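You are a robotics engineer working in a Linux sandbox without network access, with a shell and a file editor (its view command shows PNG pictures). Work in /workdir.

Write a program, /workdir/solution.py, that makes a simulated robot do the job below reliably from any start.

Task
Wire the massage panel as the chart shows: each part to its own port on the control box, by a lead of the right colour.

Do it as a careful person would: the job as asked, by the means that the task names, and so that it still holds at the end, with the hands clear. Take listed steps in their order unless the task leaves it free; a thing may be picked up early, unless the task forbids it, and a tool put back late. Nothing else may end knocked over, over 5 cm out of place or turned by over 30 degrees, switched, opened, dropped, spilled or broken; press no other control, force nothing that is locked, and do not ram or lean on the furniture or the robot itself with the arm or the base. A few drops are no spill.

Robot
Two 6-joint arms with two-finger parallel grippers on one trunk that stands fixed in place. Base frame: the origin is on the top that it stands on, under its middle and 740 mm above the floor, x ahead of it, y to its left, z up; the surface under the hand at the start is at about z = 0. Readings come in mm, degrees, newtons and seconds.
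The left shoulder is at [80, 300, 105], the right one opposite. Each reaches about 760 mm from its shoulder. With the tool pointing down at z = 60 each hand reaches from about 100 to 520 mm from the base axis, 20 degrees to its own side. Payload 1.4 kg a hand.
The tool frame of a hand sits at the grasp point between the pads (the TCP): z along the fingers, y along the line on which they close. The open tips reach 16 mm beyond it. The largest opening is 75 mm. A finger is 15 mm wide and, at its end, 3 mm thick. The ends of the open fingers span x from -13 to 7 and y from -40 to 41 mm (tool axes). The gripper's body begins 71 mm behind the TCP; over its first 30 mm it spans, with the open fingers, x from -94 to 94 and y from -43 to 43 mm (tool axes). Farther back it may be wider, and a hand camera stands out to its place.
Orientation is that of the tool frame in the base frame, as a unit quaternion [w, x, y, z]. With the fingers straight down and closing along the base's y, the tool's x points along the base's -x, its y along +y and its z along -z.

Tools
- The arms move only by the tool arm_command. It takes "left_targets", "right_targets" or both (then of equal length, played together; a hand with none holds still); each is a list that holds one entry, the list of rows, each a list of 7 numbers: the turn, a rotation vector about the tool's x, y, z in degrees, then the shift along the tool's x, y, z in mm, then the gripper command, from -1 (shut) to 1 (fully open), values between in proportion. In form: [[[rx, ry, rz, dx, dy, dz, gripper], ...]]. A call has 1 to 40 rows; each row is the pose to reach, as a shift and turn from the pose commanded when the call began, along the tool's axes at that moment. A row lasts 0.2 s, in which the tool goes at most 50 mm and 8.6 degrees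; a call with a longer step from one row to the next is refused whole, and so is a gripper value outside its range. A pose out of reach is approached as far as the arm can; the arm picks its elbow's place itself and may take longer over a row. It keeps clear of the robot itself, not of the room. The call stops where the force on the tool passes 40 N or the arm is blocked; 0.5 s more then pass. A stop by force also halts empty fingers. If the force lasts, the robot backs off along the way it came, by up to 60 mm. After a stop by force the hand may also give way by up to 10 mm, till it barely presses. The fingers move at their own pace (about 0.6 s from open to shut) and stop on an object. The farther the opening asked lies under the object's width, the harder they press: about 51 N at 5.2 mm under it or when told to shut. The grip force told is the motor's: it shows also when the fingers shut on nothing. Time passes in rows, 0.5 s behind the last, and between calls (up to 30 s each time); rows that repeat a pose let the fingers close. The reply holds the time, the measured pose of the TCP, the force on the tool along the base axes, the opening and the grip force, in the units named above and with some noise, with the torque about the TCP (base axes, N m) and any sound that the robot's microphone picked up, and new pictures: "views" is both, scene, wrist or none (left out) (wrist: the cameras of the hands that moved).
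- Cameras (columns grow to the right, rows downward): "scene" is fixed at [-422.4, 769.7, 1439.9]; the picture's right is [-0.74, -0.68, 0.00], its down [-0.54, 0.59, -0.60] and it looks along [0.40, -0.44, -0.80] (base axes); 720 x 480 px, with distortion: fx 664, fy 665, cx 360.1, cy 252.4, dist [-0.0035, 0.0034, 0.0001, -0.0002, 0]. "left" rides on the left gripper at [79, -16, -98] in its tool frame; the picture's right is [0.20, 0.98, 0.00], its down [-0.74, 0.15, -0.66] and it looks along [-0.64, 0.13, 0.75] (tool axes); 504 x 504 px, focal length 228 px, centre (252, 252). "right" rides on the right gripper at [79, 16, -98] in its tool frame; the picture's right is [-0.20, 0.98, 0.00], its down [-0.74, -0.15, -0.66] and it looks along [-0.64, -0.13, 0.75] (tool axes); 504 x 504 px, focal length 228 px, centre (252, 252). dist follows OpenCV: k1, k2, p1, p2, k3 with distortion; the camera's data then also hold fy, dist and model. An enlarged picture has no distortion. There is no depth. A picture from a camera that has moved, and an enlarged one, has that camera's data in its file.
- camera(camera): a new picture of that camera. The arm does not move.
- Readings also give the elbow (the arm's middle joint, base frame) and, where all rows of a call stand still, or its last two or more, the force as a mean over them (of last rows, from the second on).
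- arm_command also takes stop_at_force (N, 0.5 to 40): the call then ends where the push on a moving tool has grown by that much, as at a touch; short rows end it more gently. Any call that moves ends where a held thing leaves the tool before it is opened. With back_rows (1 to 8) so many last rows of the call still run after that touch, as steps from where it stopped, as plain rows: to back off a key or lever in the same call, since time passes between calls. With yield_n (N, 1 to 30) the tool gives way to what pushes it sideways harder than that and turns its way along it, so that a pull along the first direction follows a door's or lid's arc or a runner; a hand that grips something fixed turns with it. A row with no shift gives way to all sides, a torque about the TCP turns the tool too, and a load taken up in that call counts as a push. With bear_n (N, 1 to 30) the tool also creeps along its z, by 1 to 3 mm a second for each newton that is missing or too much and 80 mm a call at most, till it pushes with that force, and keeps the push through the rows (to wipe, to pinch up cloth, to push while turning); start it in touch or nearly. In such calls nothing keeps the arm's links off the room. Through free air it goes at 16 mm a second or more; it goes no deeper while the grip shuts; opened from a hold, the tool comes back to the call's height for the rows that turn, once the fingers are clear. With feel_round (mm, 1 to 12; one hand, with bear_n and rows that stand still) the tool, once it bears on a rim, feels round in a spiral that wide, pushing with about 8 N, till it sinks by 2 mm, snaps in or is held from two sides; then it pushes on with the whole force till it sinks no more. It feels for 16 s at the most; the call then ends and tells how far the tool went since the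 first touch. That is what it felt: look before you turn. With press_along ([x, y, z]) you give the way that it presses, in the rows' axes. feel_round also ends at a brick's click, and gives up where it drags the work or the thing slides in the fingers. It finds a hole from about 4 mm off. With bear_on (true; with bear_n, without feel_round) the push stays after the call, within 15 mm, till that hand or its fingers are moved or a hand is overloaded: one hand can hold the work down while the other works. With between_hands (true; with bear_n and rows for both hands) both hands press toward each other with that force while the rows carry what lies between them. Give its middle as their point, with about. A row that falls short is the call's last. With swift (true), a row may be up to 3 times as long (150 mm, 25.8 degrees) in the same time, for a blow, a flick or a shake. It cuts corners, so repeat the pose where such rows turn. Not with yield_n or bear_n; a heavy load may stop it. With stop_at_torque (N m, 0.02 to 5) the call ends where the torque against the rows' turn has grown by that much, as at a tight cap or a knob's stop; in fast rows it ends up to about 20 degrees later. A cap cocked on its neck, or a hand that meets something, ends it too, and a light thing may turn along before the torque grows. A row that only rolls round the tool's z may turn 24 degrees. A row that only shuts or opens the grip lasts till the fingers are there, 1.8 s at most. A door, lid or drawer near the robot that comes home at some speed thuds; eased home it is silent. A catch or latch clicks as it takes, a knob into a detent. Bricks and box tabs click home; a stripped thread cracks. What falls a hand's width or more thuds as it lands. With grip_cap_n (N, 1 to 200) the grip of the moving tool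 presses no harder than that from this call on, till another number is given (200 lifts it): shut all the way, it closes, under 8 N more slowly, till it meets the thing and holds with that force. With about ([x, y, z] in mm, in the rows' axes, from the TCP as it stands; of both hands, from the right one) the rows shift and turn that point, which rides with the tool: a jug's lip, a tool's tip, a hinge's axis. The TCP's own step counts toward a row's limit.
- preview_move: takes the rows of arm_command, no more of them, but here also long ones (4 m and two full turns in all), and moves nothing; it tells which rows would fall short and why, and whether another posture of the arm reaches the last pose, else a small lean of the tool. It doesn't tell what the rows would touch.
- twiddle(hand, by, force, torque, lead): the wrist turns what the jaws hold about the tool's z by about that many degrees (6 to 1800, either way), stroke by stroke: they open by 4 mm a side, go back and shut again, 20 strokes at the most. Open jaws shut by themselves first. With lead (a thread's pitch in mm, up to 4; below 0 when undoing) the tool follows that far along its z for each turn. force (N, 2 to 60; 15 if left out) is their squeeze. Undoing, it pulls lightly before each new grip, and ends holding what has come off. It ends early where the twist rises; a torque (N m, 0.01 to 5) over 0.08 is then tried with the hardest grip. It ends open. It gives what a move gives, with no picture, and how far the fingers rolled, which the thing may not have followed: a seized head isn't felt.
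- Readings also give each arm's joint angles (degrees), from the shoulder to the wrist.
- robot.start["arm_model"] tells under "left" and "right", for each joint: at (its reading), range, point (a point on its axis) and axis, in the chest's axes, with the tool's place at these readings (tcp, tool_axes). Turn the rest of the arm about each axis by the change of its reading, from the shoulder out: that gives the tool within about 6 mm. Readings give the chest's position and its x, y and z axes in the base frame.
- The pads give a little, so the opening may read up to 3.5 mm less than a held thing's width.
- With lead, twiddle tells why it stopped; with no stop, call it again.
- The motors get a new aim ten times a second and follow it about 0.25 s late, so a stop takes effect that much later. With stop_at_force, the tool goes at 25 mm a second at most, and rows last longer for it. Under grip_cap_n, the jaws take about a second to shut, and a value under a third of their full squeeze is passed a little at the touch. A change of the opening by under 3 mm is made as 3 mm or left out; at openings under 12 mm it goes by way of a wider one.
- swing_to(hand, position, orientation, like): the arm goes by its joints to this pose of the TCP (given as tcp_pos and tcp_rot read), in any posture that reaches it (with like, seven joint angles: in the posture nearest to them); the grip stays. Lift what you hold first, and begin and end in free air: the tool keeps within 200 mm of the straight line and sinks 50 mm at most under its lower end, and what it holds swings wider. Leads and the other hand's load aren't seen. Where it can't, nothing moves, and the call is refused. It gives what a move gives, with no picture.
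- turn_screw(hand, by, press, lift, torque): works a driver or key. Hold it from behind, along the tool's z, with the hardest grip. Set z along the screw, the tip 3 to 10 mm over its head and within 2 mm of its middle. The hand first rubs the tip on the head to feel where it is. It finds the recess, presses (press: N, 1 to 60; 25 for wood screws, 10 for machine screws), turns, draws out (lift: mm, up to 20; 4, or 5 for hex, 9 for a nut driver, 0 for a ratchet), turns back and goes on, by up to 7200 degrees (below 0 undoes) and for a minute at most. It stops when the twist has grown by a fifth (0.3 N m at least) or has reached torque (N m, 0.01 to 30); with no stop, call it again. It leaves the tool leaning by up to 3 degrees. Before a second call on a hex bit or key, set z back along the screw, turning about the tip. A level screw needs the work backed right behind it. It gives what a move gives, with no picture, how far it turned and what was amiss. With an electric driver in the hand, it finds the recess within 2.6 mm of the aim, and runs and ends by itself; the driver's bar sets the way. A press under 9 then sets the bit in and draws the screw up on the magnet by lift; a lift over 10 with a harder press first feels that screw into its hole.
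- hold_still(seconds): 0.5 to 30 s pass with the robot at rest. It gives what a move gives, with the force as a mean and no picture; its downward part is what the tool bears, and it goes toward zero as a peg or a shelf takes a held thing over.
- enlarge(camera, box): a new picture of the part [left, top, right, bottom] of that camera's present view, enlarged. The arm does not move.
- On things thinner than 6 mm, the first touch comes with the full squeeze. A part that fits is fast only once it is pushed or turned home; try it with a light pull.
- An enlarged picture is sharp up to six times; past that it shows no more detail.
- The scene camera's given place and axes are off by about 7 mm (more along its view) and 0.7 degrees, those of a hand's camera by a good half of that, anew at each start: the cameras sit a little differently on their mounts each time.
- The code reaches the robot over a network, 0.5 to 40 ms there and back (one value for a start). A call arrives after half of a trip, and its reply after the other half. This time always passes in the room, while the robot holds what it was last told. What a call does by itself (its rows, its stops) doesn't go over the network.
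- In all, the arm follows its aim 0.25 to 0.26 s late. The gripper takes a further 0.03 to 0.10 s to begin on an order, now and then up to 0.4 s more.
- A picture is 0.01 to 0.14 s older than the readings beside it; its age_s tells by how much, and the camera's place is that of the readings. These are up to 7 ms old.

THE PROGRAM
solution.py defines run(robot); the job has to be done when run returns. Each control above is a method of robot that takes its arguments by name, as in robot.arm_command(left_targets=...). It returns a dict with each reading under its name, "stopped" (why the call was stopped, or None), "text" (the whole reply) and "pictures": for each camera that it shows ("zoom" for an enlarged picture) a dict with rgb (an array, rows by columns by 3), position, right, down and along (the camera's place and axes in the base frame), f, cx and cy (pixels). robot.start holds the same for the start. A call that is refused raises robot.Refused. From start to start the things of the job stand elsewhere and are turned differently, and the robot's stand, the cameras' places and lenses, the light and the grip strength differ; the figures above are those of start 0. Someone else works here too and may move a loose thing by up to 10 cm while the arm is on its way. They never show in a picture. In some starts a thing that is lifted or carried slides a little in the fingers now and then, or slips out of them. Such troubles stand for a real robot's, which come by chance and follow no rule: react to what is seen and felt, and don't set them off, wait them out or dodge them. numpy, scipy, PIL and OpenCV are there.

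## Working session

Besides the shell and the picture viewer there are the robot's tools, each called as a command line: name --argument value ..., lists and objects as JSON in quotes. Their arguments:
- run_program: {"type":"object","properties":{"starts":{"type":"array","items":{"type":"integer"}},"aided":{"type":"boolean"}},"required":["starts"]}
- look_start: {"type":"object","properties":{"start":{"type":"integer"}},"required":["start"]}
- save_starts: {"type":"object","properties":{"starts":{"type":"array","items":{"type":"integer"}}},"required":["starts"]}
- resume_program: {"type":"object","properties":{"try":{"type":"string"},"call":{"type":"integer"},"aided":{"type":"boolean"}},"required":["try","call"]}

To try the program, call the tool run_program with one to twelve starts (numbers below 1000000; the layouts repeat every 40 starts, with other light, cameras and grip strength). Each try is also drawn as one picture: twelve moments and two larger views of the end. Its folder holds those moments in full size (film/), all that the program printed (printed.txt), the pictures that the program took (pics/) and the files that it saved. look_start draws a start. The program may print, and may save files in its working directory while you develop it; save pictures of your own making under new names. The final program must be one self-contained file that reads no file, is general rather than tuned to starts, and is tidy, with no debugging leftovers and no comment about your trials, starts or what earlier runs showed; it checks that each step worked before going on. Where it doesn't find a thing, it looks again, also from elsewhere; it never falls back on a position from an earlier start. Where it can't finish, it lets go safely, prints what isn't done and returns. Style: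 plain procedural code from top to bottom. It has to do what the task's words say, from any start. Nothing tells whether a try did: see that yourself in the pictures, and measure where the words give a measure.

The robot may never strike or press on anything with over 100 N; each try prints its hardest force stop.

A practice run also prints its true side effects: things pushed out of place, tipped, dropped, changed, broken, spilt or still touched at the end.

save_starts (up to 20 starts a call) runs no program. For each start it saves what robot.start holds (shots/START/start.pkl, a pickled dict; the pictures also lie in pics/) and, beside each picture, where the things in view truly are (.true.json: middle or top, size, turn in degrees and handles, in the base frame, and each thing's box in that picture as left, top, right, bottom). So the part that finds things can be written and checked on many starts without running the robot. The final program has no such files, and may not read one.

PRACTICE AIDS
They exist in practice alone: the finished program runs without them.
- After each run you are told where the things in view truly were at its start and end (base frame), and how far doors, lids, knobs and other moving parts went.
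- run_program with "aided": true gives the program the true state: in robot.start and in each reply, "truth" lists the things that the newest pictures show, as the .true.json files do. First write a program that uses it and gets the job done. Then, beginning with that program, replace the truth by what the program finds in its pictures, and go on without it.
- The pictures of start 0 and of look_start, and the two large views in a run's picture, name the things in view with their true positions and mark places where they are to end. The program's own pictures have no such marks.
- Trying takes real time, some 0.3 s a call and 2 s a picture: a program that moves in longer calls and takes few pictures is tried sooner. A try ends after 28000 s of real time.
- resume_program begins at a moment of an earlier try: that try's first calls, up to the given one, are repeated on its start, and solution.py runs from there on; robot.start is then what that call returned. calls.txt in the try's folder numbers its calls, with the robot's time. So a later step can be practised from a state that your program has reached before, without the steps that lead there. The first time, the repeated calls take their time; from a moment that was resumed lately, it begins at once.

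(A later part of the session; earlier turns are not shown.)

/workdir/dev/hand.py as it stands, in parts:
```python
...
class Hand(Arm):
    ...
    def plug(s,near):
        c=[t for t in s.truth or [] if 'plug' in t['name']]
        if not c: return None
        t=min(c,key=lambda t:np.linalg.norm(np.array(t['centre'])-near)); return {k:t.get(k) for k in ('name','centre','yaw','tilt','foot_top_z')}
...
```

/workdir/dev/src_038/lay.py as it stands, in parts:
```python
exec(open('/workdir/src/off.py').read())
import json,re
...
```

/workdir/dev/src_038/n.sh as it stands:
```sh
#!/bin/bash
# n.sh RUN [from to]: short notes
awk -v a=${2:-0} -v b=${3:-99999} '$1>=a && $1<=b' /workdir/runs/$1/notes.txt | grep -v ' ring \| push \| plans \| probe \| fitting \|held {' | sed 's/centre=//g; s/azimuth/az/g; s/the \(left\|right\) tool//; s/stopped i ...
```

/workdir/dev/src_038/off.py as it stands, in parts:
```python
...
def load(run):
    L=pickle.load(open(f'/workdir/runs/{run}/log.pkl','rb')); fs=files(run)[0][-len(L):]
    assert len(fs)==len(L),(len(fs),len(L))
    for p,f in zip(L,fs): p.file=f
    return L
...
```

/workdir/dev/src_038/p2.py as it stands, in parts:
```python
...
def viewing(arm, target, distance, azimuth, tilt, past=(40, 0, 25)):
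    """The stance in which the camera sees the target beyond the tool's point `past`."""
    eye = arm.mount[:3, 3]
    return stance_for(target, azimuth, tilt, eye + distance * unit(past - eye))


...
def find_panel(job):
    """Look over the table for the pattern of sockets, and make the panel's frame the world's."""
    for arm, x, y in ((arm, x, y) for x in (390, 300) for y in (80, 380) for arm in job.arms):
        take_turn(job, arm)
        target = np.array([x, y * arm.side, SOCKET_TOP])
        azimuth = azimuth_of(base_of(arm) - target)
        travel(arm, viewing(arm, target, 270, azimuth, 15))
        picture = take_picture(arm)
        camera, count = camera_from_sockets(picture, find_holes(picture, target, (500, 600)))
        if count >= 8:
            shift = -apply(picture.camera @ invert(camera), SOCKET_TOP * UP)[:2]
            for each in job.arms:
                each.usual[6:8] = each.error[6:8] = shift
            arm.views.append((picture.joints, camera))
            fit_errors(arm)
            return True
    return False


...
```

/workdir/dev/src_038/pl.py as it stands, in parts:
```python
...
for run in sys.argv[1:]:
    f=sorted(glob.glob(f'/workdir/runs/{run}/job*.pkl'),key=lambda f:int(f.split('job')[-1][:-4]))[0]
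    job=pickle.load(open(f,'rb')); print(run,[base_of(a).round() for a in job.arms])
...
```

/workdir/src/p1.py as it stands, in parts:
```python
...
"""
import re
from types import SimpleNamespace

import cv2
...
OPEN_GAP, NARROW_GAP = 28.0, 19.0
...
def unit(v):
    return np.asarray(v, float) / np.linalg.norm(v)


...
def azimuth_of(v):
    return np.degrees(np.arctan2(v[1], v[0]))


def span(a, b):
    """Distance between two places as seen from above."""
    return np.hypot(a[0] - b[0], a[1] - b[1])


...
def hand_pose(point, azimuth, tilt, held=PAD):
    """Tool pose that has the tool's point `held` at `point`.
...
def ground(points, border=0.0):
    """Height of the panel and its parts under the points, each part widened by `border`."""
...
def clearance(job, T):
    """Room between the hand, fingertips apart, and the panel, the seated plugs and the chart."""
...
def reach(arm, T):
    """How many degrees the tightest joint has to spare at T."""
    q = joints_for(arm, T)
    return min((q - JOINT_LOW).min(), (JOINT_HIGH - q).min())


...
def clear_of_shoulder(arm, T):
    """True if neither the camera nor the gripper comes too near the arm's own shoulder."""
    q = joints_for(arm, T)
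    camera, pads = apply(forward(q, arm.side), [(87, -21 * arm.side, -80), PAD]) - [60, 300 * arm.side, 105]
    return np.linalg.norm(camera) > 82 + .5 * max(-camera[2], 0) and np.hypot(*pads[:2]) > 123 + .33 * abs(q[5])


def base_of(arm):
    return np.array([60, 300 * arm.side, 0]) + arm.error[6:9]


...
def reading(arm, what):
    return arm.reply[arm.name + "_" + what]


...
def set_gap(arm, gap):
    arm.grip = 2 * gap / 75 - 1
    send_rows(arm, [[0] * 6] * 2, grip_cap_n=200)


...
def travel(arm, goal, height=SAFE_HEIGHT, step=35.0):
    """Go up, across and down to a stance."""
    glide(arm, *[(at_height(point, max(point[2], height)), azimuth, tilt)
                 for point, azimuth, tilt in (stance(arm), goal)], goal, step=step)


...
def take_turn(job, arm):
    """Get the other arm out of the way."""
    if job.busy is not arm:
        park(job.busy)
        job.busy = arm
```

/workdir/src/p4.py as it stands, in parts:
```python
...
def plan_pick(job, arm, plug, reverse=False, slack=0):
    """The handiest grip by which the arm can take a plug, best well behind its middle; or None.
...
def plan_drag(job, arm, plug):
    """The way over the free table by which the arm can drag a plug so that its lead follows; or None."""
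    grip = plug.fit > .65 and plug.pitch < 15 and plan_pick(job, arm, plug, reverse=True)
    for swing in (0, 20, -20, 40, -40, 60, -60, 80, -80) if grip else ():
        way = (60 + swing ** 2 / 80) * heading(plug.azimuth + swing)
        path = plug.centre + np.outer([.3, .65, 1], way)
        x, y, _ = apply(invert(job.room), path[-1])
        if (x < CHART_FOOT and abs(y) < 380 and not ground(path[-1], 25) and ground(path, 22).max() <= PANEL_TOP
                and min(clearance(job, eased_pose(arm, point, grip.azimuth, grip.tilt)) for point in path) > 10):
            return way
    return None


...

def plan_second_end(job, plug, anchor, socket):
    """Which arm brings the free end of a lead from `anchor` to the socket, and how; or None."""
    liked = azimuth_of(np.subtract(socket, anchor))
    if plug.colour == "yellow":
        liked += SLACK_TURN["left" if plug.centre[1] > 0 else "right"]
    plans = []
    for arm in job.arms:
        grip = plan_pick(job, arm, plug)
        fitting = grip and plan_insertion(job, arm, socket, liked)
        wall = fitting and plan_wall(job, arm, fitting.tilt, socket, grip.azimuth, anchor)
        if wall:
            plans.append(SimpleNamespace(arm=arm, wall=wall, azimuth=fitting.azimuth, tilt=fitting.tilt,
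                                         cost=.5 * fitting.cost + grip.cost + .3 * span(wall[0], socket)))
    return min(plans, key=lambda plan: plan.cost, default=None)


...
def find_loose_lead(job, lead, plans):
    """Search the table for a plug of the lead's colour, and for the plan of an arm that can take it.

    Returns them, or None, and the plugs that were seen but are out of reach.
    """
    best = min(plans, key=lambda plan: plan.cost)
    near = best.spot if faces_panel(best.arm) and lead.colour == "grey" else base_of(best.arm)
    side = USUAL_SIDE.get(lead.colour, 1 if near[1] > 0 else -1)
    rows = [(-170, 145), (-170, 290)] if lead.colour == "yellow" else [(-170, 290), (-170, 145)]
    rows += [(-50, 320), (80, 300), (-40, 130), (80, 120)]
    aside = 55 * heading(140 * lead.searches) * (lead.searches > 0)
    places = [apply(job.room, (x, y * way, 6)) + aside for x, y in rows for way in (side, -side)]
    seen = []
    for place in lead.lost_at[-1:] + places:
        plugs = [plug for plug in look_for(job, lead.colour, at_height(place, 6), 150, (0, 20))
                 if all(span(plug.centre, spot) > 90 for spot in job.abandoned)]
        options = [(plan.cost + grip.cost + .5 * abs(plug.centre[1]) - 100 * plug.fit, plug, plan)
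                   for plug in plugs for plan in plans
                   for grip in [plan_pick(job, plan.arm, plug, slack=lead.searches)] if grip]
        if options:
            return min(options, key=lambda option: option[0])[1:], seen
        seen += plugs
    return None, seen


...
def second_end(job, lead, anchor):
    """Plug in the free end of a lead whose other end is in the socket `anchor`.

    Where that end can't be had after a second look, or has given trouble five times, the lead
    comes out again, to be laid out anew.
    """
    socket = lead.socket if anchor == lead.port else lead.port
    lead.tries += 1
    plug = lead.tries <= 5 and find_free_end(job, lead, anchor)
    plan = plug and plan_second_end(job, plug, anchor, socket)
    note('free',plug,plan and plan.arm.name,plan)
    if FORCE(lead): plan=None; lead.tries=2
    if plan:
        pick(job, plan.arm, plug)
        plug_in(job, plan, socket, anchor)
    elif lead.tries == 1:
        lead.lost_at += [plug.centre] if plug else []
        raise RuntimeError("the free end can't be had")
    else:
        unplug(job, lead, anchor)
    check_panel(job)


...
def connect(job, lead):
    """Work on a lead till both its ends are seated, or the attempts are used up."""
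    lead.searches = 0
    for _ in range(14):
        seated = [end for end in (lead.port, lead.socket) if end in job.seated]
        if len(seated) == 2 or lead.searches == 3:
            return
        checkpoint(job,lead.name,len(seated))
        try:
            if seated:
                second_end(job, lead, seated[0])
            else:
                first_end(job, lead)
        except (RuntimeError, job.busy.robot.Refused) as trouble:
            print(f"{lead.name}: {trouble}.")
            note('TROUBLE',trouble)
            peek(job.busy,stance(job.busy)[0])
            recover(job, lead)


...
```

View /workdir/pics/m.png

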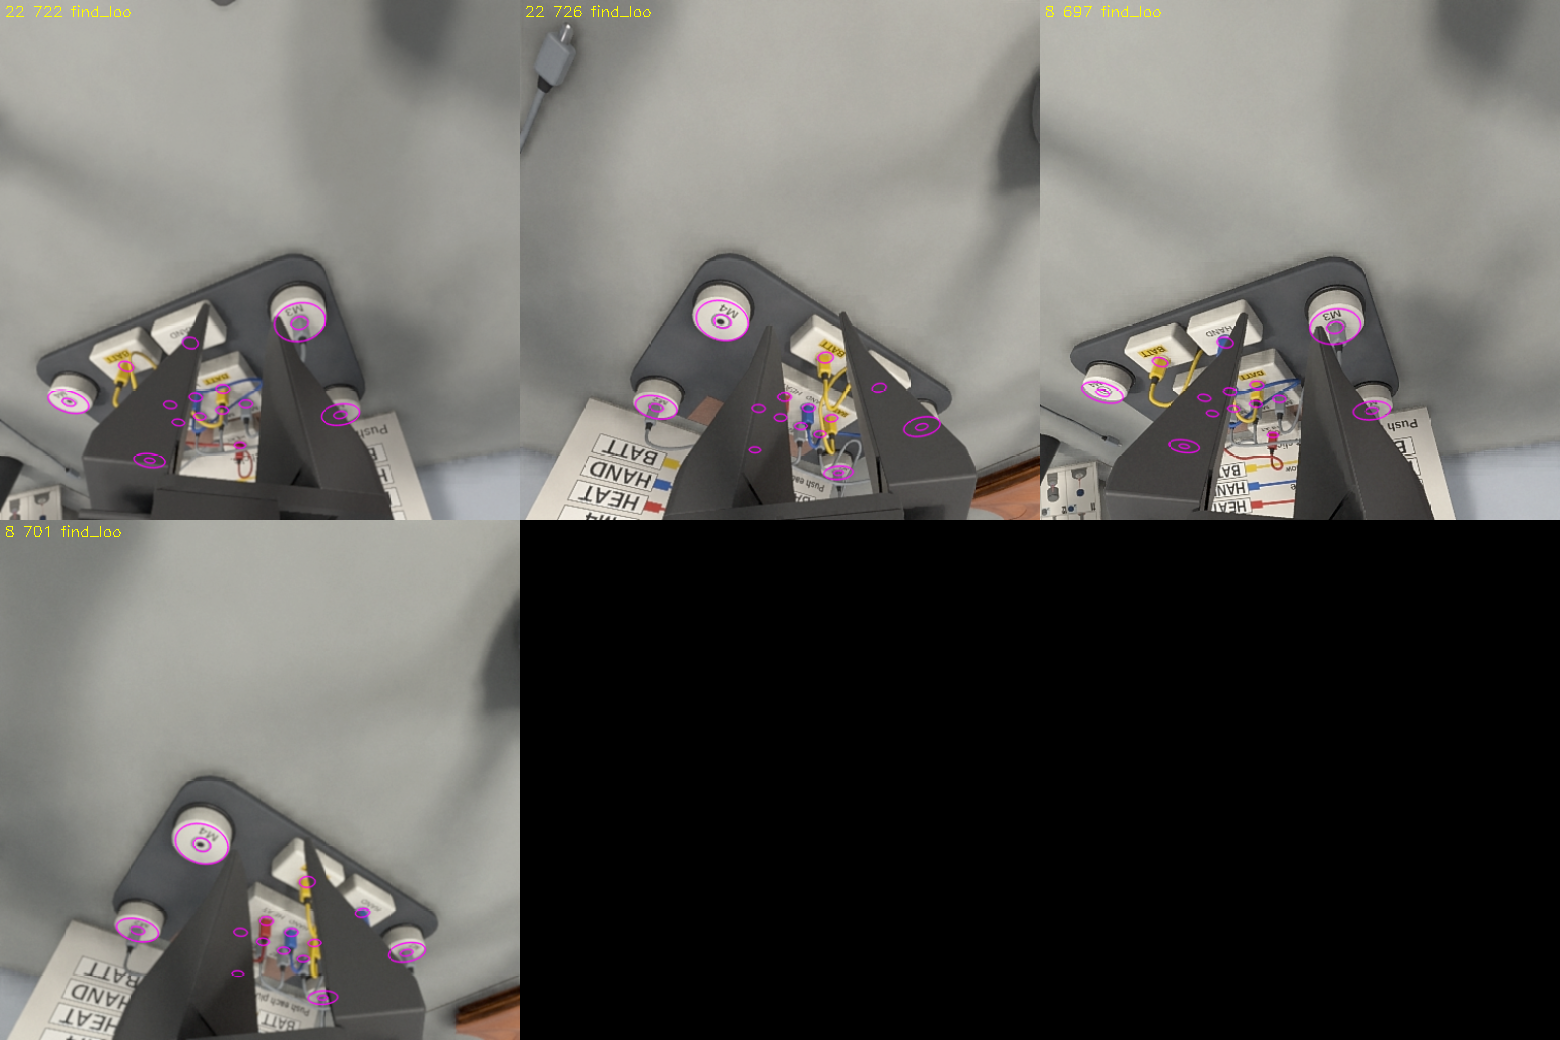

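```bash
cd /workdir/src && cat off.py | head -20; cat > q6.py <<'E'
exec(open('/workdir/src/off.py').read())
import pickle,glob
def views(job,place,distance=280,azimuth=None,least_tilt=-20):
    arm = min(job.arms, key=lambda arm: span(base_of(arm), place))
    if azimuth is None: azimuth = azimuth_of(base_of(arm) - place)
    for swing in (0, 30, -30, 60, -60, 90, -90):
        for tilt in range(least_tilt, 45, 5):
            goal = viewing(arm, place, distance, azimuth + swing, tilt)
            T = hand_pose(*goal)
            if reach(arm, T) > 2 and clearance(job, T) > 15 and clear_of_shoulder(arm, T): return swing,tilt
for r in sorted(glob.glob('/workdir/runs/03[78]_start*')):
    f=sorted(glob.glob(r+'/job*.pkl'),key=lambda s:int(s.split('job')[-1][:-4]))[0]; job=pickle.load(open(f,'rb'))
    out=[]
    for y in (290,-290):
        p=np.array([-170,y,6.]); arm=min(job.arms, key=lambda arm: span(base_of(arm), p))
        out.append((int(span(base_of(arm),p)),[views(job,p+k*unit((p-base_of(arm))*[1,1,0])) for k in (0,15,30)],views(job,p,240),views(job,p,200)))
    print(r[-11:],out)
E
python3 q6.py
```

```text
import sys,glob,pickle,os
sys.path.insert(0,'/workdir/dev')
from mont import mont
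for _f in ('p1','p2','p3','p4'):
    if os.path.exists(f'/workdir/src/{_f}.py'): exec(compile(open(f'/workdir/src/{_f}.py').read(),_f,'exec'))
def note(*a): pass
np.set_printoptions(precision=2, suppress=True, linewidth=170)
def files(run):
    import json
    fs=sorted((f for f in glob.glob(f'/workdir/runs/{run}/pics/*.png') if '/000_' not in f),key=lambda f:int(f.split('/')[-1].split('_')[0]))
    scene=[f for f in fs if 'scene' in f or cv2.imread(f).shape[:2]!=(504,504)]
    return [f for f in fs if f not in scene],[f for f in scene if 'zoom' in f]
def load(run):
    L=pickle.load(open(f'/workdir/runs/{run}/log.pkl','rb')); fs=files(run)[0][-len(L):]
    assert len(fs)==len(L),(len(fs),len(L))
    for p,f in zip(L,fs): p.file=f
    return L
def px(p):
    p.rgb=cv2.imread(p.file)[...,::-1].astype('f4'); return p
def bgr(p): return np.ascontiguousarray((255*(px(p).rgb[...,::-1]/255)**.8).astype('u1'))
037_start15 [(199, [(0, 5), (0, 5), (0, 5)], (0, -5), (0, -20)), (193, [(0, 0), (0, 0), (0, 0)], (0, -10), (0, -20))]
037_start19 [(402, [(0, 10), (0, 10), (0, 15)], (0, 5), (0, 5)), (254, [(0, 5), (0, 5), (0, 5)], (0, -5), (0, -15))]
037_start20 [(152, [(0, 10), (0, 5), (0, 5)], (0, -10), (0, -20)), (150, [(0, 10), (0, 5), (0, 5)], (0, -10), (0, -20))]
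037_start24 [(193, [(0, 5), (0, 5), (0, 5)], (0, -10), (0, -20)), (193, [(0, 5), (0, 0), (0, 0)], (0, -10), (0, -20))]
037_start25 [(203, [(0, 5), (0, 5), (0, 5)], (0, -5), (0, -15)), (192, [(0, 0), (0, 0), (0, 0)], (0, -10), (0, -20))]
037_start26 [(147, [(0, 10), (0, 5), (0, 5)], (0, -15), (0, -20)), (165, [None, (0, 10), (0, 10)], (0, -5), (0, -20))]
037_start27 [(162, [(0, 10), (0, 10), (0, 5)], (0, -5), (0, -20)), (145, [(0, 5), (0, 5), (0, 0)], (0, -15), (0, -20))]
/037_start3 [(182, [(0, 0), (0, 0), (0, 0)], (0, -10), (0, -20)), (184, [(0, 5), (0, 5), (0, 5)], (0, -10), (0, -20))]
/037_start5 [(155, [None, (0, 10), (0, 5)], (0, -10), (0, -20)), (157, [None, (0, 10), (0, 5)], (0, -10), (0, -20))]
037_start55 [(199, [(0, 5), (0, 5), (0, 5)], (0, -10), (0, -20)), (193, [(0, 0), (0, 0), (0, 0)], (0, -10), (0, -20))]
/037_start6 [(200, [(0, 5), (0, 5), (0, 5)], (0, -5), (0, -20)), (196, [(0, 5), (0, 5), (0, 5)], (0, -10), (0, -20))]
037_start63 [(408, [(0, 10), (0, 15), (0, 15)], (0, 10), (0, 5)), (252, [(0, 5), (0, 5), (0, 5)], (0, -5), (0, -10))]
038_start11 [(139, [(0, 5), (0, 5), (0, 0)], (0, -15), (0, -20)), (151, [(0, 10), (0, 5), (0, 5)], (0, -10), (0, -20))]
038_start12 [(145, [(0, 10), (0, 5), (0, 5)], (0, -15), (0, -20)), (154, [(0, 10), (0, 5), (0, 5)], (0, -10), (0, -20))]
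038_start21 [(154, [None, (0, 10), (0, 5)], (0, -10), (0, -20)), (153, [(0, 10), (0, 5), (0, 5)], (0, -10), (0, -20))]
038_start22 [(158, [None, (0, 10), (0, 5)], (0, -10), (0, -20)), (163, [None, (0, 10), (0, 10)], (0, -5), (0, -20))]
038_start28 [(157, [(0, 10), (0, 10), (0, 5)], (0, -10), (0, -20)), (148, [(0, 5), (0, 5), (0, 0)], (0, -15), (0, -20))]
038_start42 [(186, [(0, 0), (0, 0), (0, 0)], (0, -10), (0, -20)), (207, [(0, 5), (0, 5), (0, 5)], (0, -5), (0, -15))]
038_start46 [(199, [(0, 5), (0, 5), (0, 5)], (0, -5), (0, -20)), (197, [(0, 5), (0, 5), (0, 0)], (0, -10), (0, -20))]
038_start64 [(192, [(0, 5), (0, 5), (0, 5)], (0, -10), (0, -20)), (193, [(0, 5), (0, 0), (0, 0)], (0, -10), (0, -20))]
038_start67 [(160, [None, (0, 10), (0, 5)], (0, -10), (0, -20)), (145, [(0, 5), (0, 5), (0, 0)], (0, -15), (0, -20))]
038_start69 [(132, [(0, 5), (0, 5), (0, 0)], (0, -15), (0, -20)), (156, [(0, 10), (0, 5), (0, 5)], (0, -10), (0, -20))]
/038_start7 [(174, [(0, -5), (0, -5), (0, -5)], (0, -15), (0, -20)), (209, [(0, 5), (0, 5), (0, 5)], (0, -5), (0, -15))]
/038_start8 [(166, [None, (0, 10), (0, 10)], (0, -5), (0, -20)), (161, [None, (0, 10), (0, 5)], (0, -5), (0, -20))]
```

```bash
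cd /workdir/src && python3 - <<'E'
p=open('p4.py').read()
def rep(a,b):
    global p
    assert p.count(a)==1,a
    p=p.replace(a,b)
rep('''    for swing in (0, 30, -30, 60, -60, 90, -90):
        for tilt in range(least_tilt, 45, 5):
            goal = viewing(arm, place, distance, azimuth + swing, tilt)
            T = hand_pose(*goal)
            if reach(arm, T) > 2 and clearance(job, T) > 15 and clear_of_shoulder(arm, T):
                take_turn(job, arm)
                if abs(reading(arm, "finger_gap") - OPEN_GAP) > 4:
                    set_gap(arm, OPEN_GAP)
                travel(arm, goal)
                return arm
    return None
''','''    for closer, swing, tilt in product((0, 30), (0, 30, -30, 60, -60, 90, -90), range(least_tilt, 45, 5)):
        goal = viewing(arm, place, distance - closer, azimuth + swing, tilt)
        T = hand_pose(*goal)
        if reach(arm, T) > 2 and clearance(job, T) > 15 and clear_of_shoulder(arm, T):
            take_turn(job, arm)
            if abs(reading(arm, "finger_gap") - OPEN_GAP) > 4:
                set_gap(arm, OPEN_GAP)
            travel(arm, goal)
            return arm
    return None
''')
rep('slack=lead.searches)]','slack=min(lead.searches, 4))]')
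rep('''    lead.searches = 0
    for _ in range(14):
''','''    last_search = lead.searches + 3
    for _ in range(14):
''')
rep('lead.searches == 3:','lead.searches == last_search:')
rep('''    grip = plug.fit > .65 and plug.pitch < 15 and plan_pick(job, arm, plug, reverse=True)
''','''    likely = plug.pitch < 15 and (plug.fit > .65 or not ground(plug.centre, 22))
    grip = likely and plan_pick(job, arm, plug, reverse=True)
''')
open('p4.py','w').write(p)
p=open('p1.py').read()
rep('import re\n','import re\nfrom itertools import product\n')
open('p1.py','w').write(p)
p=open('p2.py').read()
rep('for arm, x, y in ((arm, x, y) for x in (390, 300) for y in (80, 380) for arm in job.arms):','for x, y, arm in product((390, 300), (80, 380), job.arms):')
open('p2.py','w').write(p)
E
cd ../runs; for r in 038_start11 037_start63 036_start99; do echo $r; n=$(grep "free end can't" $r/notes.txt | head -1 | cut -d' ' -f1); ../src/n.sh $r $((n-25)) $((n+40)) | grep '=====\|look\|free\|side\|TROUBLE\|pick' | head -12; done
```

```text
038_start11
96 ===== BATT 1 t 146.7
101  look right (-10.0 -179.0 15.0) [{(-39.0 -166.3 15.3) az=295.3 pitch=0.05 roll=0 fit=1.08}]
101 free {(-39.0 -166.3 15.3) az=295.3 pitch=0.05 roll=0 fit=1.08} None None
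101 TROUBLE the free end can't be had
108 ===== BATT 1 t 170.5
112  look right (-39.0 -166.3 15.0) [{(-40.3 -169.1 19.4) az=308.7 pitch=26.7 roll=0 fit=0.80}]
114  side {(-40.3 -169.1 19.4) az=308.7 pitch=26.7 roll=0 fit=0.80} {(-40.6 -168.2 21.1) az=306.4 pitch=26.1 roll=0 fit=1.01}
114 free {(-40.6 -168.2 21.1) az=306.4 pitch=26.1 roll=0 fit=1.01} right {wall=[(-80.0 -122.0 36.0) 270 17] az=-150.0 tilt=17 cost=50.4}
117 pick {(-41.5 -167.2 22.2) az=308.8 pitch=28.0 roll=0 fit=1.14} {cost=20.0 point=(-45.4 -162.4 25.5) az=308.8 tilt=5 gap=28.0 back=7}
037_start63
295 ===== M1 1 t 413.6
299  look left (-10.0 -167.0 15.0) [{(-23.5 -186.6 5.7) az=261.5 pitch=-0.10 roll=0 fit=0.90}]
299 free {(-23.5 -186.6 5.7) az=261.5 pitch=-0.10 roll=0 fit=0.90} None None
299 TROUBLE the free end can't be had
305 ===== M1 1 t 430.7
307  look left (-23.5 -186.6 15.0) [{(-21.7 -189.7 8.1) az=264.3 pitch=13.3 roll=0 fit=0.72}]
309  side {(-21.7 -189.7 8.1) az=264.3 pitch=13.3 roll=0 fit=0.72} {(-21.6 -189.1 10.8) az=262.6 pitch=12.2 roll=0 fit=0.75}
309 free {(-21.6 -189.1 10.8) az=262.6 pitch=12.2 roll=0 fit=0.75} left {wall=[(-57.8 139.0 36.0) 165] az=124.6 tilt=17 cost=102.5}
312 pick {(-26.2 -188.6 14.9) az=261.7 pitch=10.9 roll=0 fit=0.77} {cost=0.00 point=(-25.2 -181.8 16.2) az=261.7 tilt=-15 gap=28.0 back=7}
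036_start99
285 ===== M1 1 t 393.4
289  look left (-10.0 -167.0 15.0) [{(-19.2 -186.0 5.8) az=258.4 pitch=-0.33 roll=0 fit=0.91}]
289 free {(-19.2 -186.0 5.8) az=258.4 pitch=-0.33 roll=0 fit=0.91} None None
289 TROUBLE the free end can't be had
295 ===== M1 1 t 409.6
297  look left (-19.2 -186.0 15.0) [{(-20.3 -189.7 9.2) az=263.1 pitch=17.6 roll=0 fit=0.70}]
299  side {(-20.3 -189.7 9.2) az=263.1 pitch=17.6 roll=0 fit=0.70} {(-18.9 -188.5 11.4) az=260.5 pitch=13.3 roll=0 fit=0.73}
299 free {(-18.9 -188.5 11.4) az=260.5 pitch=13.3 roll=0 fit=0.73} left {wall=[(80.0 168.0 36.0) 270] az=124.6 tilt=17 cost=53.0}
302 pick {(-22.9 -188.8 13.9) az=261.4 pitch=15.6 roll=0 fit=0.75} {cost=0.00 point=(-21.9 -182.2 15.8) az=261.4 tilt=-15 gap=28.0 back=7}
```

```bash
cd /workdir/src && python3 - <<'E'
p=open('p4.py').read()
def rep(a,b):
    global p
    assert p.count(a)==1,a
    p=p.replace(a,b)
rep('def plan_second_end(job, plug, anchor, socket):','def plan_second_end(job, plug, anchor, socket, slack=0):')
rep('''        grip = plan_pick(job, arm, plug)
        fitting = grip''','''        grip = plan_pick(job, arm, plug, slack=slack)
        fitting = grip''')
rep('plan = plug and plan_second_end(job, plug, anchor, socket)','plan = plug and plan_second_end(job, plug, anchor, socket, 4 * (lead.tries > 1))')
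open('p4.py','w').write(p)
E
LIMIT=12 ./mk 0 && tail -5 ../solution.py
```

```text
PEEKING=0
RESUME=None
LIMIT=12
UNPLUG=''.split()
UPTO=''
```

run_program --starts '[29,109,47,104,86,45,9,10,13,14,16,48]' --aided true

```text
start 29: the program ran to its end; ended at 1250 s after 860 calls; force stops 0; side effects: none; picture: runs/039_start29/film.png
truly, at the start (base frame, mm): grey lead middle [356.0, 253.0, 3.0]; grey plug middle [500.0, 253.0, 6.0], turned -90.0 degrees; grey lead middle [356.0, -187.0, 3.0]; grey plug middle [212.0, -187.0, 6.0], turned -90.0 degrees; grey plug middle [500.0, -187.0, 6.0], turned -90.0 degrees; grey lead middle [287.0, 357.0, 3.0]; grey plug middle [146.0, 331.0, 6.0], turned -80.0 degrees; grey plug middle [429.0, 382.0, 6.0], turned -80.0 degrees; grey lead middle [308.0, -269.0, 3.0]; grey plug middle [168.0, -242.0, 6.0], turned -107.0 degrees; grey plug middle [451.0, -287.0, 6.0], turned -99.0 degrees; red lead middle [342.0, 291.0, 3.0]; red plug middle [199.0, 292.0, 6.0], turned -91.0 degrees; red plug middle [486.0, 289.0, 6.0], turned -91.0 degrees; blue lead middle [366.0, -224.0, 3.0]; blue plug middle [221.0, -207.0, 6.0], turned -99.0 degrees
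truly, at the end (base frame, mm): grey lead middle [412.0, 139.0, 63.0]; grey plug middle [392.0, 81.0, 47.0], turned -20.0 degrees; grey plug middle [461.0, 178.0, 47.0], turned -16.0 degrees; grey lead middle [431.0, -26.0, 65.0]; grey plug middle [392.0, 49.0, 48.0], turned -91.0 degrees; grey plug middle [461.0, -112.0, 47.0], turned -68.0 degrees; grey lead middle [368.0, -71.0, 63.0]; grey plug middle [392.0, -15.0, 47.0], turned -160.0 degrees; grey plug middle [301.0, -112.0, 47.0], turned -133.0 degrees; grey lead middle [365.0, 107.0, 87.0]; grey plug middle [392.0, 17.0, 47.0], turned 0.0 degrees; grey plug middle [301.0, 178.0, 47.0], turned 30.0 degrees; red lead middle [430.0, 15.0, 57.0]; red plug middle [355.0, -3.0, 48.0], turned -169.0 degrees; red plug middle [476.0, 33.0, 48.0], turned 167.0 degrees; blue lead middle [338.0, 81.0, 64.0]
All seven parts are wired.

start 109: the program ran to its end; ended at 1220 s after 845 calls; force stops 0; side effects: none; picture: runs/039_start109/film.png
truly, at the start (base frame, mm): grey lead middle [356.0, 253.0, 3.0]; grey plug middle [212.0, 253.0, 6.0], turned -90.0 degrees; grey plug middle [500.0, 253.0, 6.0], turned -90.0 degrees; grey lead middle [356.0, -187.0, 3.0]; grey plug middle [212.0, -187.0, 6.0], turned -90.0 degrees; grey plug middle [500.0, -187.0, 6.0], turned -90.0 degrees; grey lead middle [287.0, 357.0, 3.0]; grey plug middle [146.0, 331.0, 6.0], turned -80.0 degrees; grey plug middle [429.0, 382.0, 6.0], turned -80.0 degrees; grey lead middle [308.0, -269.0, 3.0]; grey plug middle [168.0, -242.0, 6.0], turned -107.0 degrees; grey plug middle [451.0, -287.0, 6.0], turned -99.0 degrees; red lead middle [342.0, 291.0, 3.0]; red plug middle [199.0, 292.0, 6.0], turned -91.0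 degrees; red plug middle [486.0, 289.0, 6.0], turned -91.0 degrees; blue lead middle [366.0, -224.0, 3.0]
truly, at the end (base frame, mm): grey lead middle [411.0, 138.0, 66.0]; grey plug middle [392.0, 81.0, 47.0], turned -20.0 degrees; grey plug middle [461.0, 178.0, 47.0], turned -17.0 degrees; grey lead middle [443.0, -19.0, 64.0]; grey plug middle [392.0, 49.0, 47.0], turned -89.0 degrees; grey plug middle [461.0, -112.0, 47.0], turned -158.0 degrees; grey lead middle [369.0, -69.0, 65.0]; grey plug middle [392.0, -15.0, 47.0], turned -159.0 degrees; grey plug middle [302.0, -111.0, 48.0], turned -133.0 degrees; grey lead middle [368.0, 106.0, 83.0]; grey plug middle [392.0, 17.0, 47.0], turned 0.0 degrees; grey plug middle [301.0, 178.0, 47.0], turned 30.0 degrees; red lead middle [428.0, 13.0, 57.0]; red plug middle [355.0, -3.0, 48.0], turned -169.0 degrees; red plug middle [476.0, 33.0, 47.0], turned 167.0 degrees; blue lead middle [341.0, 79.0, 64.0]
All seven parts are wired.

start 47: the program ran to its end; ended at 1204 s after 870 calls; force stops 0; side effects: none; picture: runs/039_start47/film.png
truly, at the start (base frame, mm): grey lead middle [391.0, 288.0, 3.0]; grey plug middle [248.0, 288.0, 6.0], turned -90.0 degrees; grey plug middle [535.0, 288.0, 6.0], turned -90.0 degrees; grey lead middle [391.0, -152.0, 3.0]; grey plug middle [248.0, -152.0, 6.0], turned -90.0 degrees; grey plug middle [535.0, -152.0, 6.0], turned -90.0 degrees; grey lead middle [321.0, 401.0, 3.0]; grey plug middle [465.0, 406.0, 6.0], turned -88.0 degrees; grey lead middle [417.0, -242.0, 3.0]; grey plug middle [276.0, -272.0, 6.0], turned -78.0 degrees; grey plug middle [558.0, -213.0, 6.0], turned -78.0 degrees; red lead middle [391.0, 326.0, 3.0];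 red plug middle [248.0, 326.0, 6.0], turned -90.0 degrees; red plug middle [535.0, 326.0, 6.0], turned -90.0 degrees; blue lead middle [391.0, -190.0, 3.0]; blue plug middle [245.0, -190.0, 6.0], turned -90.0 degrees
truly, at the end (base frame, mm): grey lead middle [436.0, 177.0, 83.0]; grey plug middle [427.0, 116.0, 47.0], turned -8.0 degrees; grey plug middle [496.0, 213.0, 47.0], turned -18.0 degrees; grey lead middle [392.0, 141.0, 69.0]; grey plug middle [427.0, 53.0, 48.0], turned -19.0 degrees; grey plug middle [336.0, 213.0, 47.0], turned 30.0 degrees; grey lead middle [466.0, 11.0, 56.0]; grey plug middle [428.0, 84.0, 47.0], turned -160.0 degrees; grey plug middle [496.0, -77.0, 48.0], turned -109.0 degrees; grey lead middle [419.0, -36.0, 81.0]; grey plug middle [427.0, 20.0, 47.0], turned -80.0 degrees; grey plug middle [337.0, -76.0, 48.0], turned 137.0 degrees; red lead middle [471.0, 45.0, 54.0]; red plug middle [391.0, 32.0, 47.0], turned -169.0 degrees; red plug middle [511.0, 68.0, 47.0], turned 148.0 degrees; blue lead middle [375.0, 120.0, 74.0]
M4: the fingers missed the plug.
All seven parts are wired.

start 104: the program ran to its end; ended at 1140 s after 821 calls; force stops 0; side effects: none; picture: runs/039_start104/film.png
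truly, at the start (base frame, mm): grey lead middle [391.0, 288.0, 3.0]; grey plug middle [248.0, 288.0, 6.0], turned -90.0 degrees; grey plug middle [535.0, 288.0, 6.0], turned -90.0 degrees; grey lead middle [391.0, -152.0, 3.0]; grey plug middle [248.0, -152.0, 6.0], turned -90.0 degrees; grey plug middle [535.0, -152.0, 6.0], turned -90.0 degrees; grey lead middle [392.0, 377.0, 3.0]; grey plug middle [249.0, 381.0, 6.0], turned -92.0 degrees; grey plug middle [536.0, 373.0, 6.0], turned -92.0 degrees; grey lead middle [431.0, -217.0, 3.0]; grey plug middle [288.0, -237.0, 6.0], turned -82.0 degrees; grey plug middle [573.0, -197.0, 6.0], turned -82.0 degrees; red lead middle [391.0, 326.0, 3.0]; red plug middle [248.0, 326.0, 6.0], turned -90.0 degrees; red plug middle [535.0, 326.0, 6.0], turned -90.0 degrees; blue lead middle [391.0, -190.0, 3.0]
truly, at the end (base frame, mm): grey lead middle [434.0, 175.0, 72.0]; grey plug middle [427.0, 116.0, 47.0], turned 2.0 degrees; grey plug middle [496.0, 213.0, 47.0], turned -16.0 degrees; grey lead middle [403.0, 140.0, 80.0]; grey plug middle [428.0, 52.0, 47.0], turned -10.0 degrees; grey plug middle [336.0, 213.0, 47.0], turned 29.0 degrees; grey lead middle [460.0, 4.0, 66.0]; grey plug middle [427.0, 84.0, 47.0], turned -160.0 degrees; grey plug middle [496.0, -76.0, 48.0], turned -96.0 degrees; grey lead middle [416.0, -45.0, 85.0]; grey plug middle [427.0, 20.0, 47.0], turned -119.0 degrees; grey plug middle [337.0, -76.0, 48.0], turned 137.0 degrees; red lead middle [470.0, 43.0, 57.0]; red plug middle [392.0, 33.0, 48.0], turned -169.0 degrees; red plug middle [511.0, 68.0, 48.0], turned 147.0 degrees; blue lead middle [358.0, 101.0, 69.0]
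All seven parts are wired.

start 86: the program ran to its end; ended at 1115 s after 787 calls; force stops 0; side effects: none; picture: runs/039_start86/film.png
truly, at the start (base frame, mm): grey lead middle [391.0, 288.0, 3.0]; grey plug middle [248.0, 288.0, 6.0], turned -90.0 degrees; grey plug middle [535.0, 288.0, 6.0], turned -90.0 degrees; grey lead middle [391.0, -152.0, 3.0]; grey plug middle [535.0, -152.0, 6.0], turned -90.0 degrees; grey lead middle [341.0, 365.0, 3.0]; grey plug middle [197.0, 363.0, 6.0], turned -89.0 degrees; grey plug middle [485.0, 367.0, 6.0], turned -89.0 degrees; grey lead middle [382.0, -259.0, 3.0]; grey plug middle [238.0, -250.0, 6.0], turned -94.0 degrees; grey plug middle [525.0, -269.0, 6.0], turned -94.0 degrees; red lead middle [391.0, 326.0, 3.0]; red plug middle [248.0, 326.0, 6.0], turned -90.0 degrees; red plug middle [535.0, 326.0, 6.0], turned -90.0 degrees; blue lead middle [391.0, -190.0, 3.0]; blue plug middle [537.0, -190.0, 6.0], turned -90.0 degrees
truly, at the end (base frame, mm): grey lead middle [444.0, 171.0, 63.0]; grey plug middle [427.0, 116.0, 47.0], turned -9.0 degrees; grey plug middle [496.0, 213.0, 47.0], turned -6.0 degrees; grey lead middle [403.0, 138.0, 78.0]; grey plug middle [427.0, 52.0, 48.0], turned -20.0 degrees; grey plug middle [336.0, 213.0, 47.0], turned 29.0 degrees; grey lead middle [464.0, 6.0, 64.0]; grey plug middle [427.0, 84.0, 47.0], turned -160.0 degrees; grey plug middle [496.0, -76.0, 47.0], turned -97.0 degrees; grey lead middle [419.0, -36.0, 79.0]; grey plug middle [427.0, 20.0, 47.0], turned -80.0 degrees; grey plug middle [337.0, -76.0, 48.0], turned 137.0 degrees; red lead middle [470.0, 43.0, 54.0]; red plug middle [391.0, 32.0, 48.0], turned -169.0 degrees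; red plug middle [511.0, 68.0, 48.0], turned 147.0 degrees; blue lead middle [378.0, 115.0, 66.0]
All seven parts are wired.

start 45: the program ran to its end; ended at 1264 s after 853 calls; force stops 0; side effects: none; picture: runs/039_start45/film.png
truly, at the start (base frame, mm): grey lead middle [356.0, 253.0, 3.0]; grey plug middle [500.0, 253.0, 6.0], turned -90.0 degrees; grey lead middle [356.0, -187.0, 3.0]; grey plug middle [212.0, -187.0, 6.0], turned -90.0 degrees; grey plug middle [500.0, -187.0, 6.0], turned -90.0 degrees; grey lead middle [356.0, 336.0, 4.0]; grey plug middle [214.0, 352.0, 6.0], turned -98.0 degrees; grey plug middle [500.0, 329.0, 6.0], turned -88.0 degrees; grey lead middle [310.0, -285.0, 3.0]; grey plug middle [166.0, -294.0, 6.0], turned -86.0 degrees; grey plug middle [453.0, -276.0, 6.0], turned -85.0 degrees; red lead middle [323.0, 323.0, 3.0]; red plug middle [189.0, 271.0, 6.0], turned -73.0 degrees; red plug middle [457.0, 370.0, 6.0], turned -79.0 degrees; blue lead middle [406.0, -254.0, 3.0]; blue plug middle [263.0, -227.0, 6.0], turned -102.0 degrees
truly, at the end (base frame, mm): grey lead middle [409.0, 140.0, 53.0]; grey plug middle [392.0, 81.0, 47.0], turned -21.0 degrees; grey plug middle [461.0, 178.0, 48.0], turned -15.0 degrees; grey lead middle [369.0, 104.0, 75.0]; grey plug middle [392.0, 17.0, 47.0], turned -1.0 degrees; grey plug middle [301.0, 178.0, 47.0], turned 30.0 degrees; grey lead middle [424.0, -36.0, 53.0]; grey plug middle [392.0, 49.0, 47.0], turned -161.0 degrees; grey plug middle [461.0, -112.0, 48.0], turned -68.0 degrees; grey lead middle [376.0, -80.0, 75.0]; grey plug middle [392.0, -15.0, 47.0], turned -150.0 degrees; grey plug middle [301.0, -112.0, 47.0], turned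 137.0 degrees; red lead middle [431.0, 19.0, 59.0]; red plug middle [356.0, -3.0, 47.0], turned -169.0 degrees; red plug middle [476.0, 33.0, 47.0], turned 167.0 degrees; blue lead middle [339.0, 81.0, 64.0]
M3: the plug can't be taken where it was seen.
All seven parts are wired.

start 9: the program ran to its end; ended at 1121 s after 815 calls; force stops 0; side effects: none; picture: runs/039_start9/film.png
truly, at the start (base frame, mm): grey lead middle [391.0, 288.0, 3.0]; grey plug middle [248.0, 288.0, 6.0], turned -90.0 degrees; grey plug middle [535.0, 288.0, 6.0], turned -90.0 degrees; grey lead middle [391.0, -152.0, 3.0]; grey plug middle [248.0, -152.0, 6.0], turned -90.0 degrees; grey plug middle [535.0, -152.0, 6.0], turned -90.0 degrees; grey lead middle [388.0, 384.0, 3.0]; grey plug middle [531.0, 379.0, 6.0], turned -92.0 degrees; grey lead middle [341.0, -247.0, 3.0]; grey plug middle [202.0, -212.0, 6.0], turned -104.0 degrees; grey plug middle [481.0, -282.0, 6.0], turned -104.0 degrees; red lead middle [391.0, 326.0, 3.0]; red plug middle [248.0, 326.0, 6.0], turned -90.0 degrees; red plug middle [535.0, 326.0, 6.0], turned -90.0 degrees; blue lead middle [406.0, -205.0, 3.0]; blue plug middle [260.0, -196.0, 6.0], turned -93.0 degrees
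truly, at the end (base frame, mm): grey lead middle [441.0, 173.0, 65.0]; grey plug middle [427.0, 116.0, 47.0], turned -9.0 degrees; grey plug middle [496.0, 213.0, 47.0], turned -15.0 degrees; grey lead middle [405.0, 142.0, 78.0]; grey plug middle [428.0, 52.0, 48.0], turned -30.0 degrees; grey plug middle [336.0, 213.0, 48.0], turned 29.0 degrees; grey lead middle [468.0, 6.0, 66.0]; grey plug middle [427.0, 84.0, 47.0], turned -160.0 degrees; grey plug middle [496.0, -76.0, 48.0], turned -108.0 degrees; grey lead middle [418.0, -36.0, 80.0]; grey plug middle [427.0, 20.0, 47.0], turned -80.0 degrees; grey plug middle [337.0, -76.0, 48.0], turned 136.0 degrees; red lead middle [470.0, 44.0, 55.0]; red plug middle [391.0, 32.0, 48.0], turned -169.0 degrees; red plug middle [512.0, 68.0, 47.0], turned 147.0 degrees; blue lead middle [376.0, 115.0, 65.0]
All seven parts are wired.

start 10: the program ran to its end; ended at 1235 s after 853 calls; force stops 0; side effects: none; picture: runs/039_start10/film.png
truly, at the start (base frame, mm): grey lead middle [356.0, 253.0, 3.0]; grey plug middle [212.0, 253.0, 6.0], turned -90.0 degrees; grey plug middle [500.0, 253.0, 6.0], turned -90.0 degrees; grey lead middle [356.0, -187.0, 3.0]; grey plug middle [212.0, -187.0, 6.0], turned -90.0 degrees; grey plug middle [500.0, -187.0, 6.0], turned -90.0 degrees; grey lead middle [313.0, 372.0, 3.0]; grey plug middle [457.0, 377.0, 6.0], turned -88.0 degrees; grey lead middle [299.0, -296.0, 3.0]; grey plug middle [158.0, -267.0, 6.0], turned -102.0 degrees; grey plug middle [440.0, -326.0, 6.0], turned -102.0 degrees; red lead middle [345.0, 290.0, 3.0]; red plug middle [202.0, 282.0, 6.0], turned -87.0 degrees; red plug middle [489.0, 297.0, 6.0], turned -87.0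 degrees; blue lead middle [343.0, -224.0, 3.0]; blue plug middle [197.0, -220.0, 6.0], turned -92.0 degrees
truly, at the end (base frame, mm): grey lead middle [407.0, 141.0, 63.0]; grey plug middle [392.0, 81.0, 47.0], turned -10.0 degrees; grey plug middle [461.0, 178.0, 47.0], turned -17.0 degrees; grey lead middle [367.0, 105.0, 78.0]; grey plug middle [392.0, 17.0, 48.0], turned -1.0 degrees; grey plug middle [301.0, 178.0, 47.0], turned 29.0 degrees; grey lead middle [412.0, -38.0, 60.0]; grey plug middle [392.0, 49.0, 47.0], turned -161.0 degrees; grey plug middle [461.0, -112.0, 47.0], turned -68.0 degrees; grey lead middle [375.0, -83.0, 76.0]; grey plug middle [392.0, -15.0, 47.0], turned -150.0 degrees; grey plug middle [301.0, -112.0, 47.0], turned 137.0 degrees; red lead middle [430.0, 19.0, 58.0]; red plug middle [355.0, -3.0, 47.0], turned -169.0 degrees; red plug middle [476.0, 33.0, 48.0], turned 167.0 degrees; blue lead middle [339.0, 80.0, 65.0]
All seven parts are wired.

start 13: the program ran to its end; ended at 1337 s after 927 calls; force stops 0; side effects: none; picture: runs/039_start13/film.png
truly, at the start (base frame, mm): grey lead middle [356.0, 253.0, 3.0]; grey plug middle [500.0, 253.0, 6.0], turned -90.0 degrees; grey lead middle [356.0, -187.0, 3.0]; grey plug middle [212.0, -187.0, 6.0], turned -90.0 degrees; grey plug middle [500.0, -187.0, 6.0], turned -90.0 degrees; grey lead middle [295.0, 361.0, 3.0]; grey plug middle [155.0, 395.0, 6.0], turned -104.0 degrees; grey plug middle [435.0, 327.0, 6.0], turned -104.0 degrees; grey lead middle [398.0, -249.0, 3.0]; grey plug middle [255.0, -269.0, 6.0], turned -83.0 degrees; grey plug middle [540.0, -228.0, 6.0], turned -83.0 degrees; red lead middle [356.0, 291.0, 3.0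]; red plug middle [212.0, 291.0, 6.0], turned -90.0 degrees; red plug middle [500.0, 291.0, 6.0], turned -90.0 degrees; blue lead middle [319.0, -238.0, 4.0]; blue plug middle [175.0, -217.0, 6.0], turned -94.0 degrees
truly, at the end (base frame, mm): grey lead middle [414.0, 138.0, 59.0]; grey plug middle [392.0, 81.0, 47.0], turned -21.0 degrees; grey plug middle [461.0, 178.0, 47.0], turned -15.0 degrees; grey lead middle [434.0, -24.0, 65.0]; grey plug middle [392.0, 49.0, 47.0], turned -91.0 degrees; grey plug middle [461.0, -112.0, 47.0], turned -68.0 degrees; grey lead middle [369.0, -75.0, 65.0]; grey plug middle [392.0, -15.0, 48.0], turned -160.0 degrees; grey plug middle [301.0, -112.0, 47.0], turned -133.0 degrees; grey lead middle [368.0, 107.0, 85.0]; grey plug middle [392.0, 17.0, 47.0], turned 0.0 degrees; grey plug middle [301.0, 178.0, 48.0], turned 30.0 degrees; red lead middle [429.0, 13.0, 57.0]; red plug middle [356.0, -3.0, 47.0], turned -169.0 degrees; red plug middle [476.0, 33.0, 47.0], turned 167.0 degrees; blue lead middle [342.0, 79.0, 66.0]
M2: the fingers missed the plug.
M2: the plug can't be taken where it was seen.
M2: the plug can't be taken where it was seen.
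All seven parts are wired.

start 14: the program ran to its end; ended at 1121 s after 791 calls; force stops 0; side effects: none; picture: runs/039_start14/film.png
truly, at the start (base frame, mm): grey lead middle [356.0, 253.0, 3.0]; grey plug middle [212.0, 253.0, 6.0], turned -90.0 degrees; grey plug middle [500.0, 253.0, 6.0], turned -90.0 degrees; grey lead middle [356.0, -187.0, 3.0]; grey plug middle [212.0, -187.0, 6.0], turned -90.0 degrees; grey plug middle [500.0, -187.0, 6.0], turned -90.0 degrees; grey lead middle [378.0, 373.0, 3.0]; grey plug middle [235.0, 387.0, 6.0], turned -95.0 degrees; grey plug middle [521.0, 359.0, 6.0], turned -95.0 degrees; grey lead middle [322.0, -277.0, 3.0]; grey plug middle [180.0, -254.0, 6.0], turned -99.0 degrees; grey plug middle [464.0, -301.0, 6.0], turned -99.0 degrees; red lead middle [356.0, 291.0, 3.0]; red plug middle [212.0, 291.0, 6.0], turned -90.0 degrees; red plug middle [500.0, 291.0, 6.0], turned -90.0 degrees; blue lead middle [356.0, -225.0, 3.0]
truly, at the end (base frame, mm): grey lead middle [403.0, 142.0, 71.0]; grey plug middle [392.0, 81.0, 48.0], turned -9.0 degrees; grey plug middle [461.0, 178.0, 48.0], turned -15.0 degrees; grey lead middle [365.0, 105.0, 81.0]; grey plug middle [392.0, 17.0, 47.0], turned -1.0 degrees; grey plug middle [301.0, 178.0, 47.0], turned -59.0 degrees; grey lead middle [419.0, -37.0, 58.0]; grey plug middle [391.0, 49.0, 47.0], turned -161.0 degrees; grey plug middle [461.0, -112.0, 48.0], turned -68.0 degrees; grey lead middle [379.0, -81.0, 80.0]; grey plug middle [392.0, -15.0, 47.0], turned -140.0 degrees; grey plug middle [301.0, -112.0, 48.0], turned 136.0 degrees; red lead middle [430.0, 15.0, 59.0]; red plug middle [355.0, -3.0, 48.0], turned -169.0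 degrees; red plug middle [476.0, 33.0, 48.0], turned 167.0 degrees; blue lead middle [338.0, 82.0, 63.0]
All seven parts are wired.

start 16: the program ran to its end; ended at 1324 s after 888 calls; force stops 0; side effects: none; picture: runs/039_start16/film.png
truly, at the start (base frame, mm): grey lead middle [356.0, 253.0, 3.0]; grey plug middle [212.0, 253.0, 6.0], turned -90.0 degrees; grey plug middle [500.0, 253.0, 6.0], turned -90.0 degrees; grey lead middle [356.0, -187.0, 3.0]; grey plug middle [500.0, -187.0, 6.0], turned -90.0 degrees; grey lead middle [317.0, 336.0, 3.0]; grey plug middle [178.0, 299.0, 6.0], turned -75.0 degrees; grey plug middle [456.0, 373.0, 6.0], turned -75.0 degrees; grey lead middle [352.0, -297.0, 3.0]; grey plug middle [209.0, -310.0, 6.0], turned -85.0 degrees; grey plug middle [495.0, -284.0, 6.0], turned -85.0 degrees; red lead middle [356.0, 291.0, 3.0]; red plug middle [212.0, 291.0, 6.0], turned -90.0 degrees; red plug middle [500.0, 291.0, 6.0], turned -90.0 degrees; blue lead middle [322.0, -273.0, 4.0]; blue plug middle [459.0, -322.0, 6.0], turned -108.0 degrees
truly, at the end (base frame, mm): grey lead middle [411.0, 135.0, 61.0]; grey plug middle [392.0, 81.0, 48.0], turned -20.0 degrees; grey plug middle [461.0, 178.0, 47.0], turned -16.0 degrees; grey lead middle [435.0, -37.0, 65.0]; grey plug middle [392.0, 49.0, 48.0], turned -91.0 degrees; grey plug middle [461.0, -112.0, 47.0], turned -68.0 degrees; grey lead middle [367.0, -71.0, 64.0]; grey plug middle [392.0, -15.0, 47.0], turned -160.0 degrees; grey plug middle [301.0, -112.0, 47.0], turned -133.0 degrees; grey lead middle [367.0, 107.0, 87.0]; grey plug middle [392.0, 17.0, 47.0], turned 0.0 degrees; grey plug middle [301.0, 178.0, 48.0],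 turned 30.0 degrees; red lead middle [431.0, 10.0, 61.0]; red plug middle [355.0, -3.0, 48.0], turned -170.0 degrees; red plug middle [476.0, 33.0, 47.0], turned 167.0 degrees; blue lead middle [341.0, 79.0, 66.0]
M1: the plug sits badly in the fingers.
M2: the plug can't be taken where it was seen.
M2: the plug can't be taken where it was seen.
M2: the plug can't be taken where it was seen.
All seven parts are wired.

start 48: the program ran to its end; ended at 1316 s after 920 calls; force stops 0; side effects: none; picture: runs/039_start48/film.png
truly, at the start (base frame, mm): grey lead middle [356.0, 253.0, 3.0]; grey plug middle [212.0, 253.0, 6.0], turned -90.0 degrees; grey plug middle [500.0, 253.0, 6.0], turned -90.0 degrees; grey lead middle [356.0, -187.0, 3.0]; grey plug middle [500.0, -187.0, 6.0], turned -90.0 degrees; grey lead middle [449.0, 364.0, 3.0]; grey plug middle [305.0, 358.0, 6.0], turned -88.0 degrees; grey plug middle [592.0, 370.0, 6.0], turned -87.0 degrees; grey lead middle [316.0, -296.0, 3.0]; grey plug middle [174.0, -314.0, 6.0], turned -83.0 degrees; grey plug middle [459.0, -278.0, 6.0], turned -83.0 degrees; red lead middle [333.0, 329.0, 3.0]; red plug middle [194.0, 295.0, 6.0], turned -76.0 degrees; red plug middle [468.0, 377.0, 6.0], turned -66.0 degrees; blue lead middle [356.0, -225.0, 3.0]; blue plug middle [502.0, -225.0, 6.0], turned -90.0 degrees
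truly, at the end (base frame, mm): grey lead middle [412.0, 135.0, 63.0]; grey plug middle [392.0, 81.0, 47.0], turned -19.0 degrees; grey plug middle [461.0, 178.0, 47.0], turned -15.0 degrees; grey lead middle [367.0, 104.0, 73.0]; grey plug middle [392.0, 17.0, 47.0], turned -1.0 degrees; grey plug middle [301.0, 178.0, 47.0], turned 30.0 degrees; grey lead middle [421.0, -35.0, 55.0]; grey plug middle [392.0, 49.0, 47.0], turned -162.0 degrees; grey plug middle [461.0, -112.0, 47.0], turned -68.0 degrees; grey lead middle [378.0, -80.0, 79.0]; grey plug middle [392.0, -15.0, 47.0], turned -139.0 degrees; grey plug middle [301.0, -112.0, 47.0], turned 137.0 degrees; red lead middle [431.0, 21.0, 60.0]; red plug middle [355.0, -3.0, 48.0], turned -79.0 degrees; red plug middle [476.0, 33.0, 47.0], turned 76.0 degrees; blue lead middle [339.0, 82.0, 63.0]
M4: the plug sits badly in the fingers.
All seven parts are wired.
```

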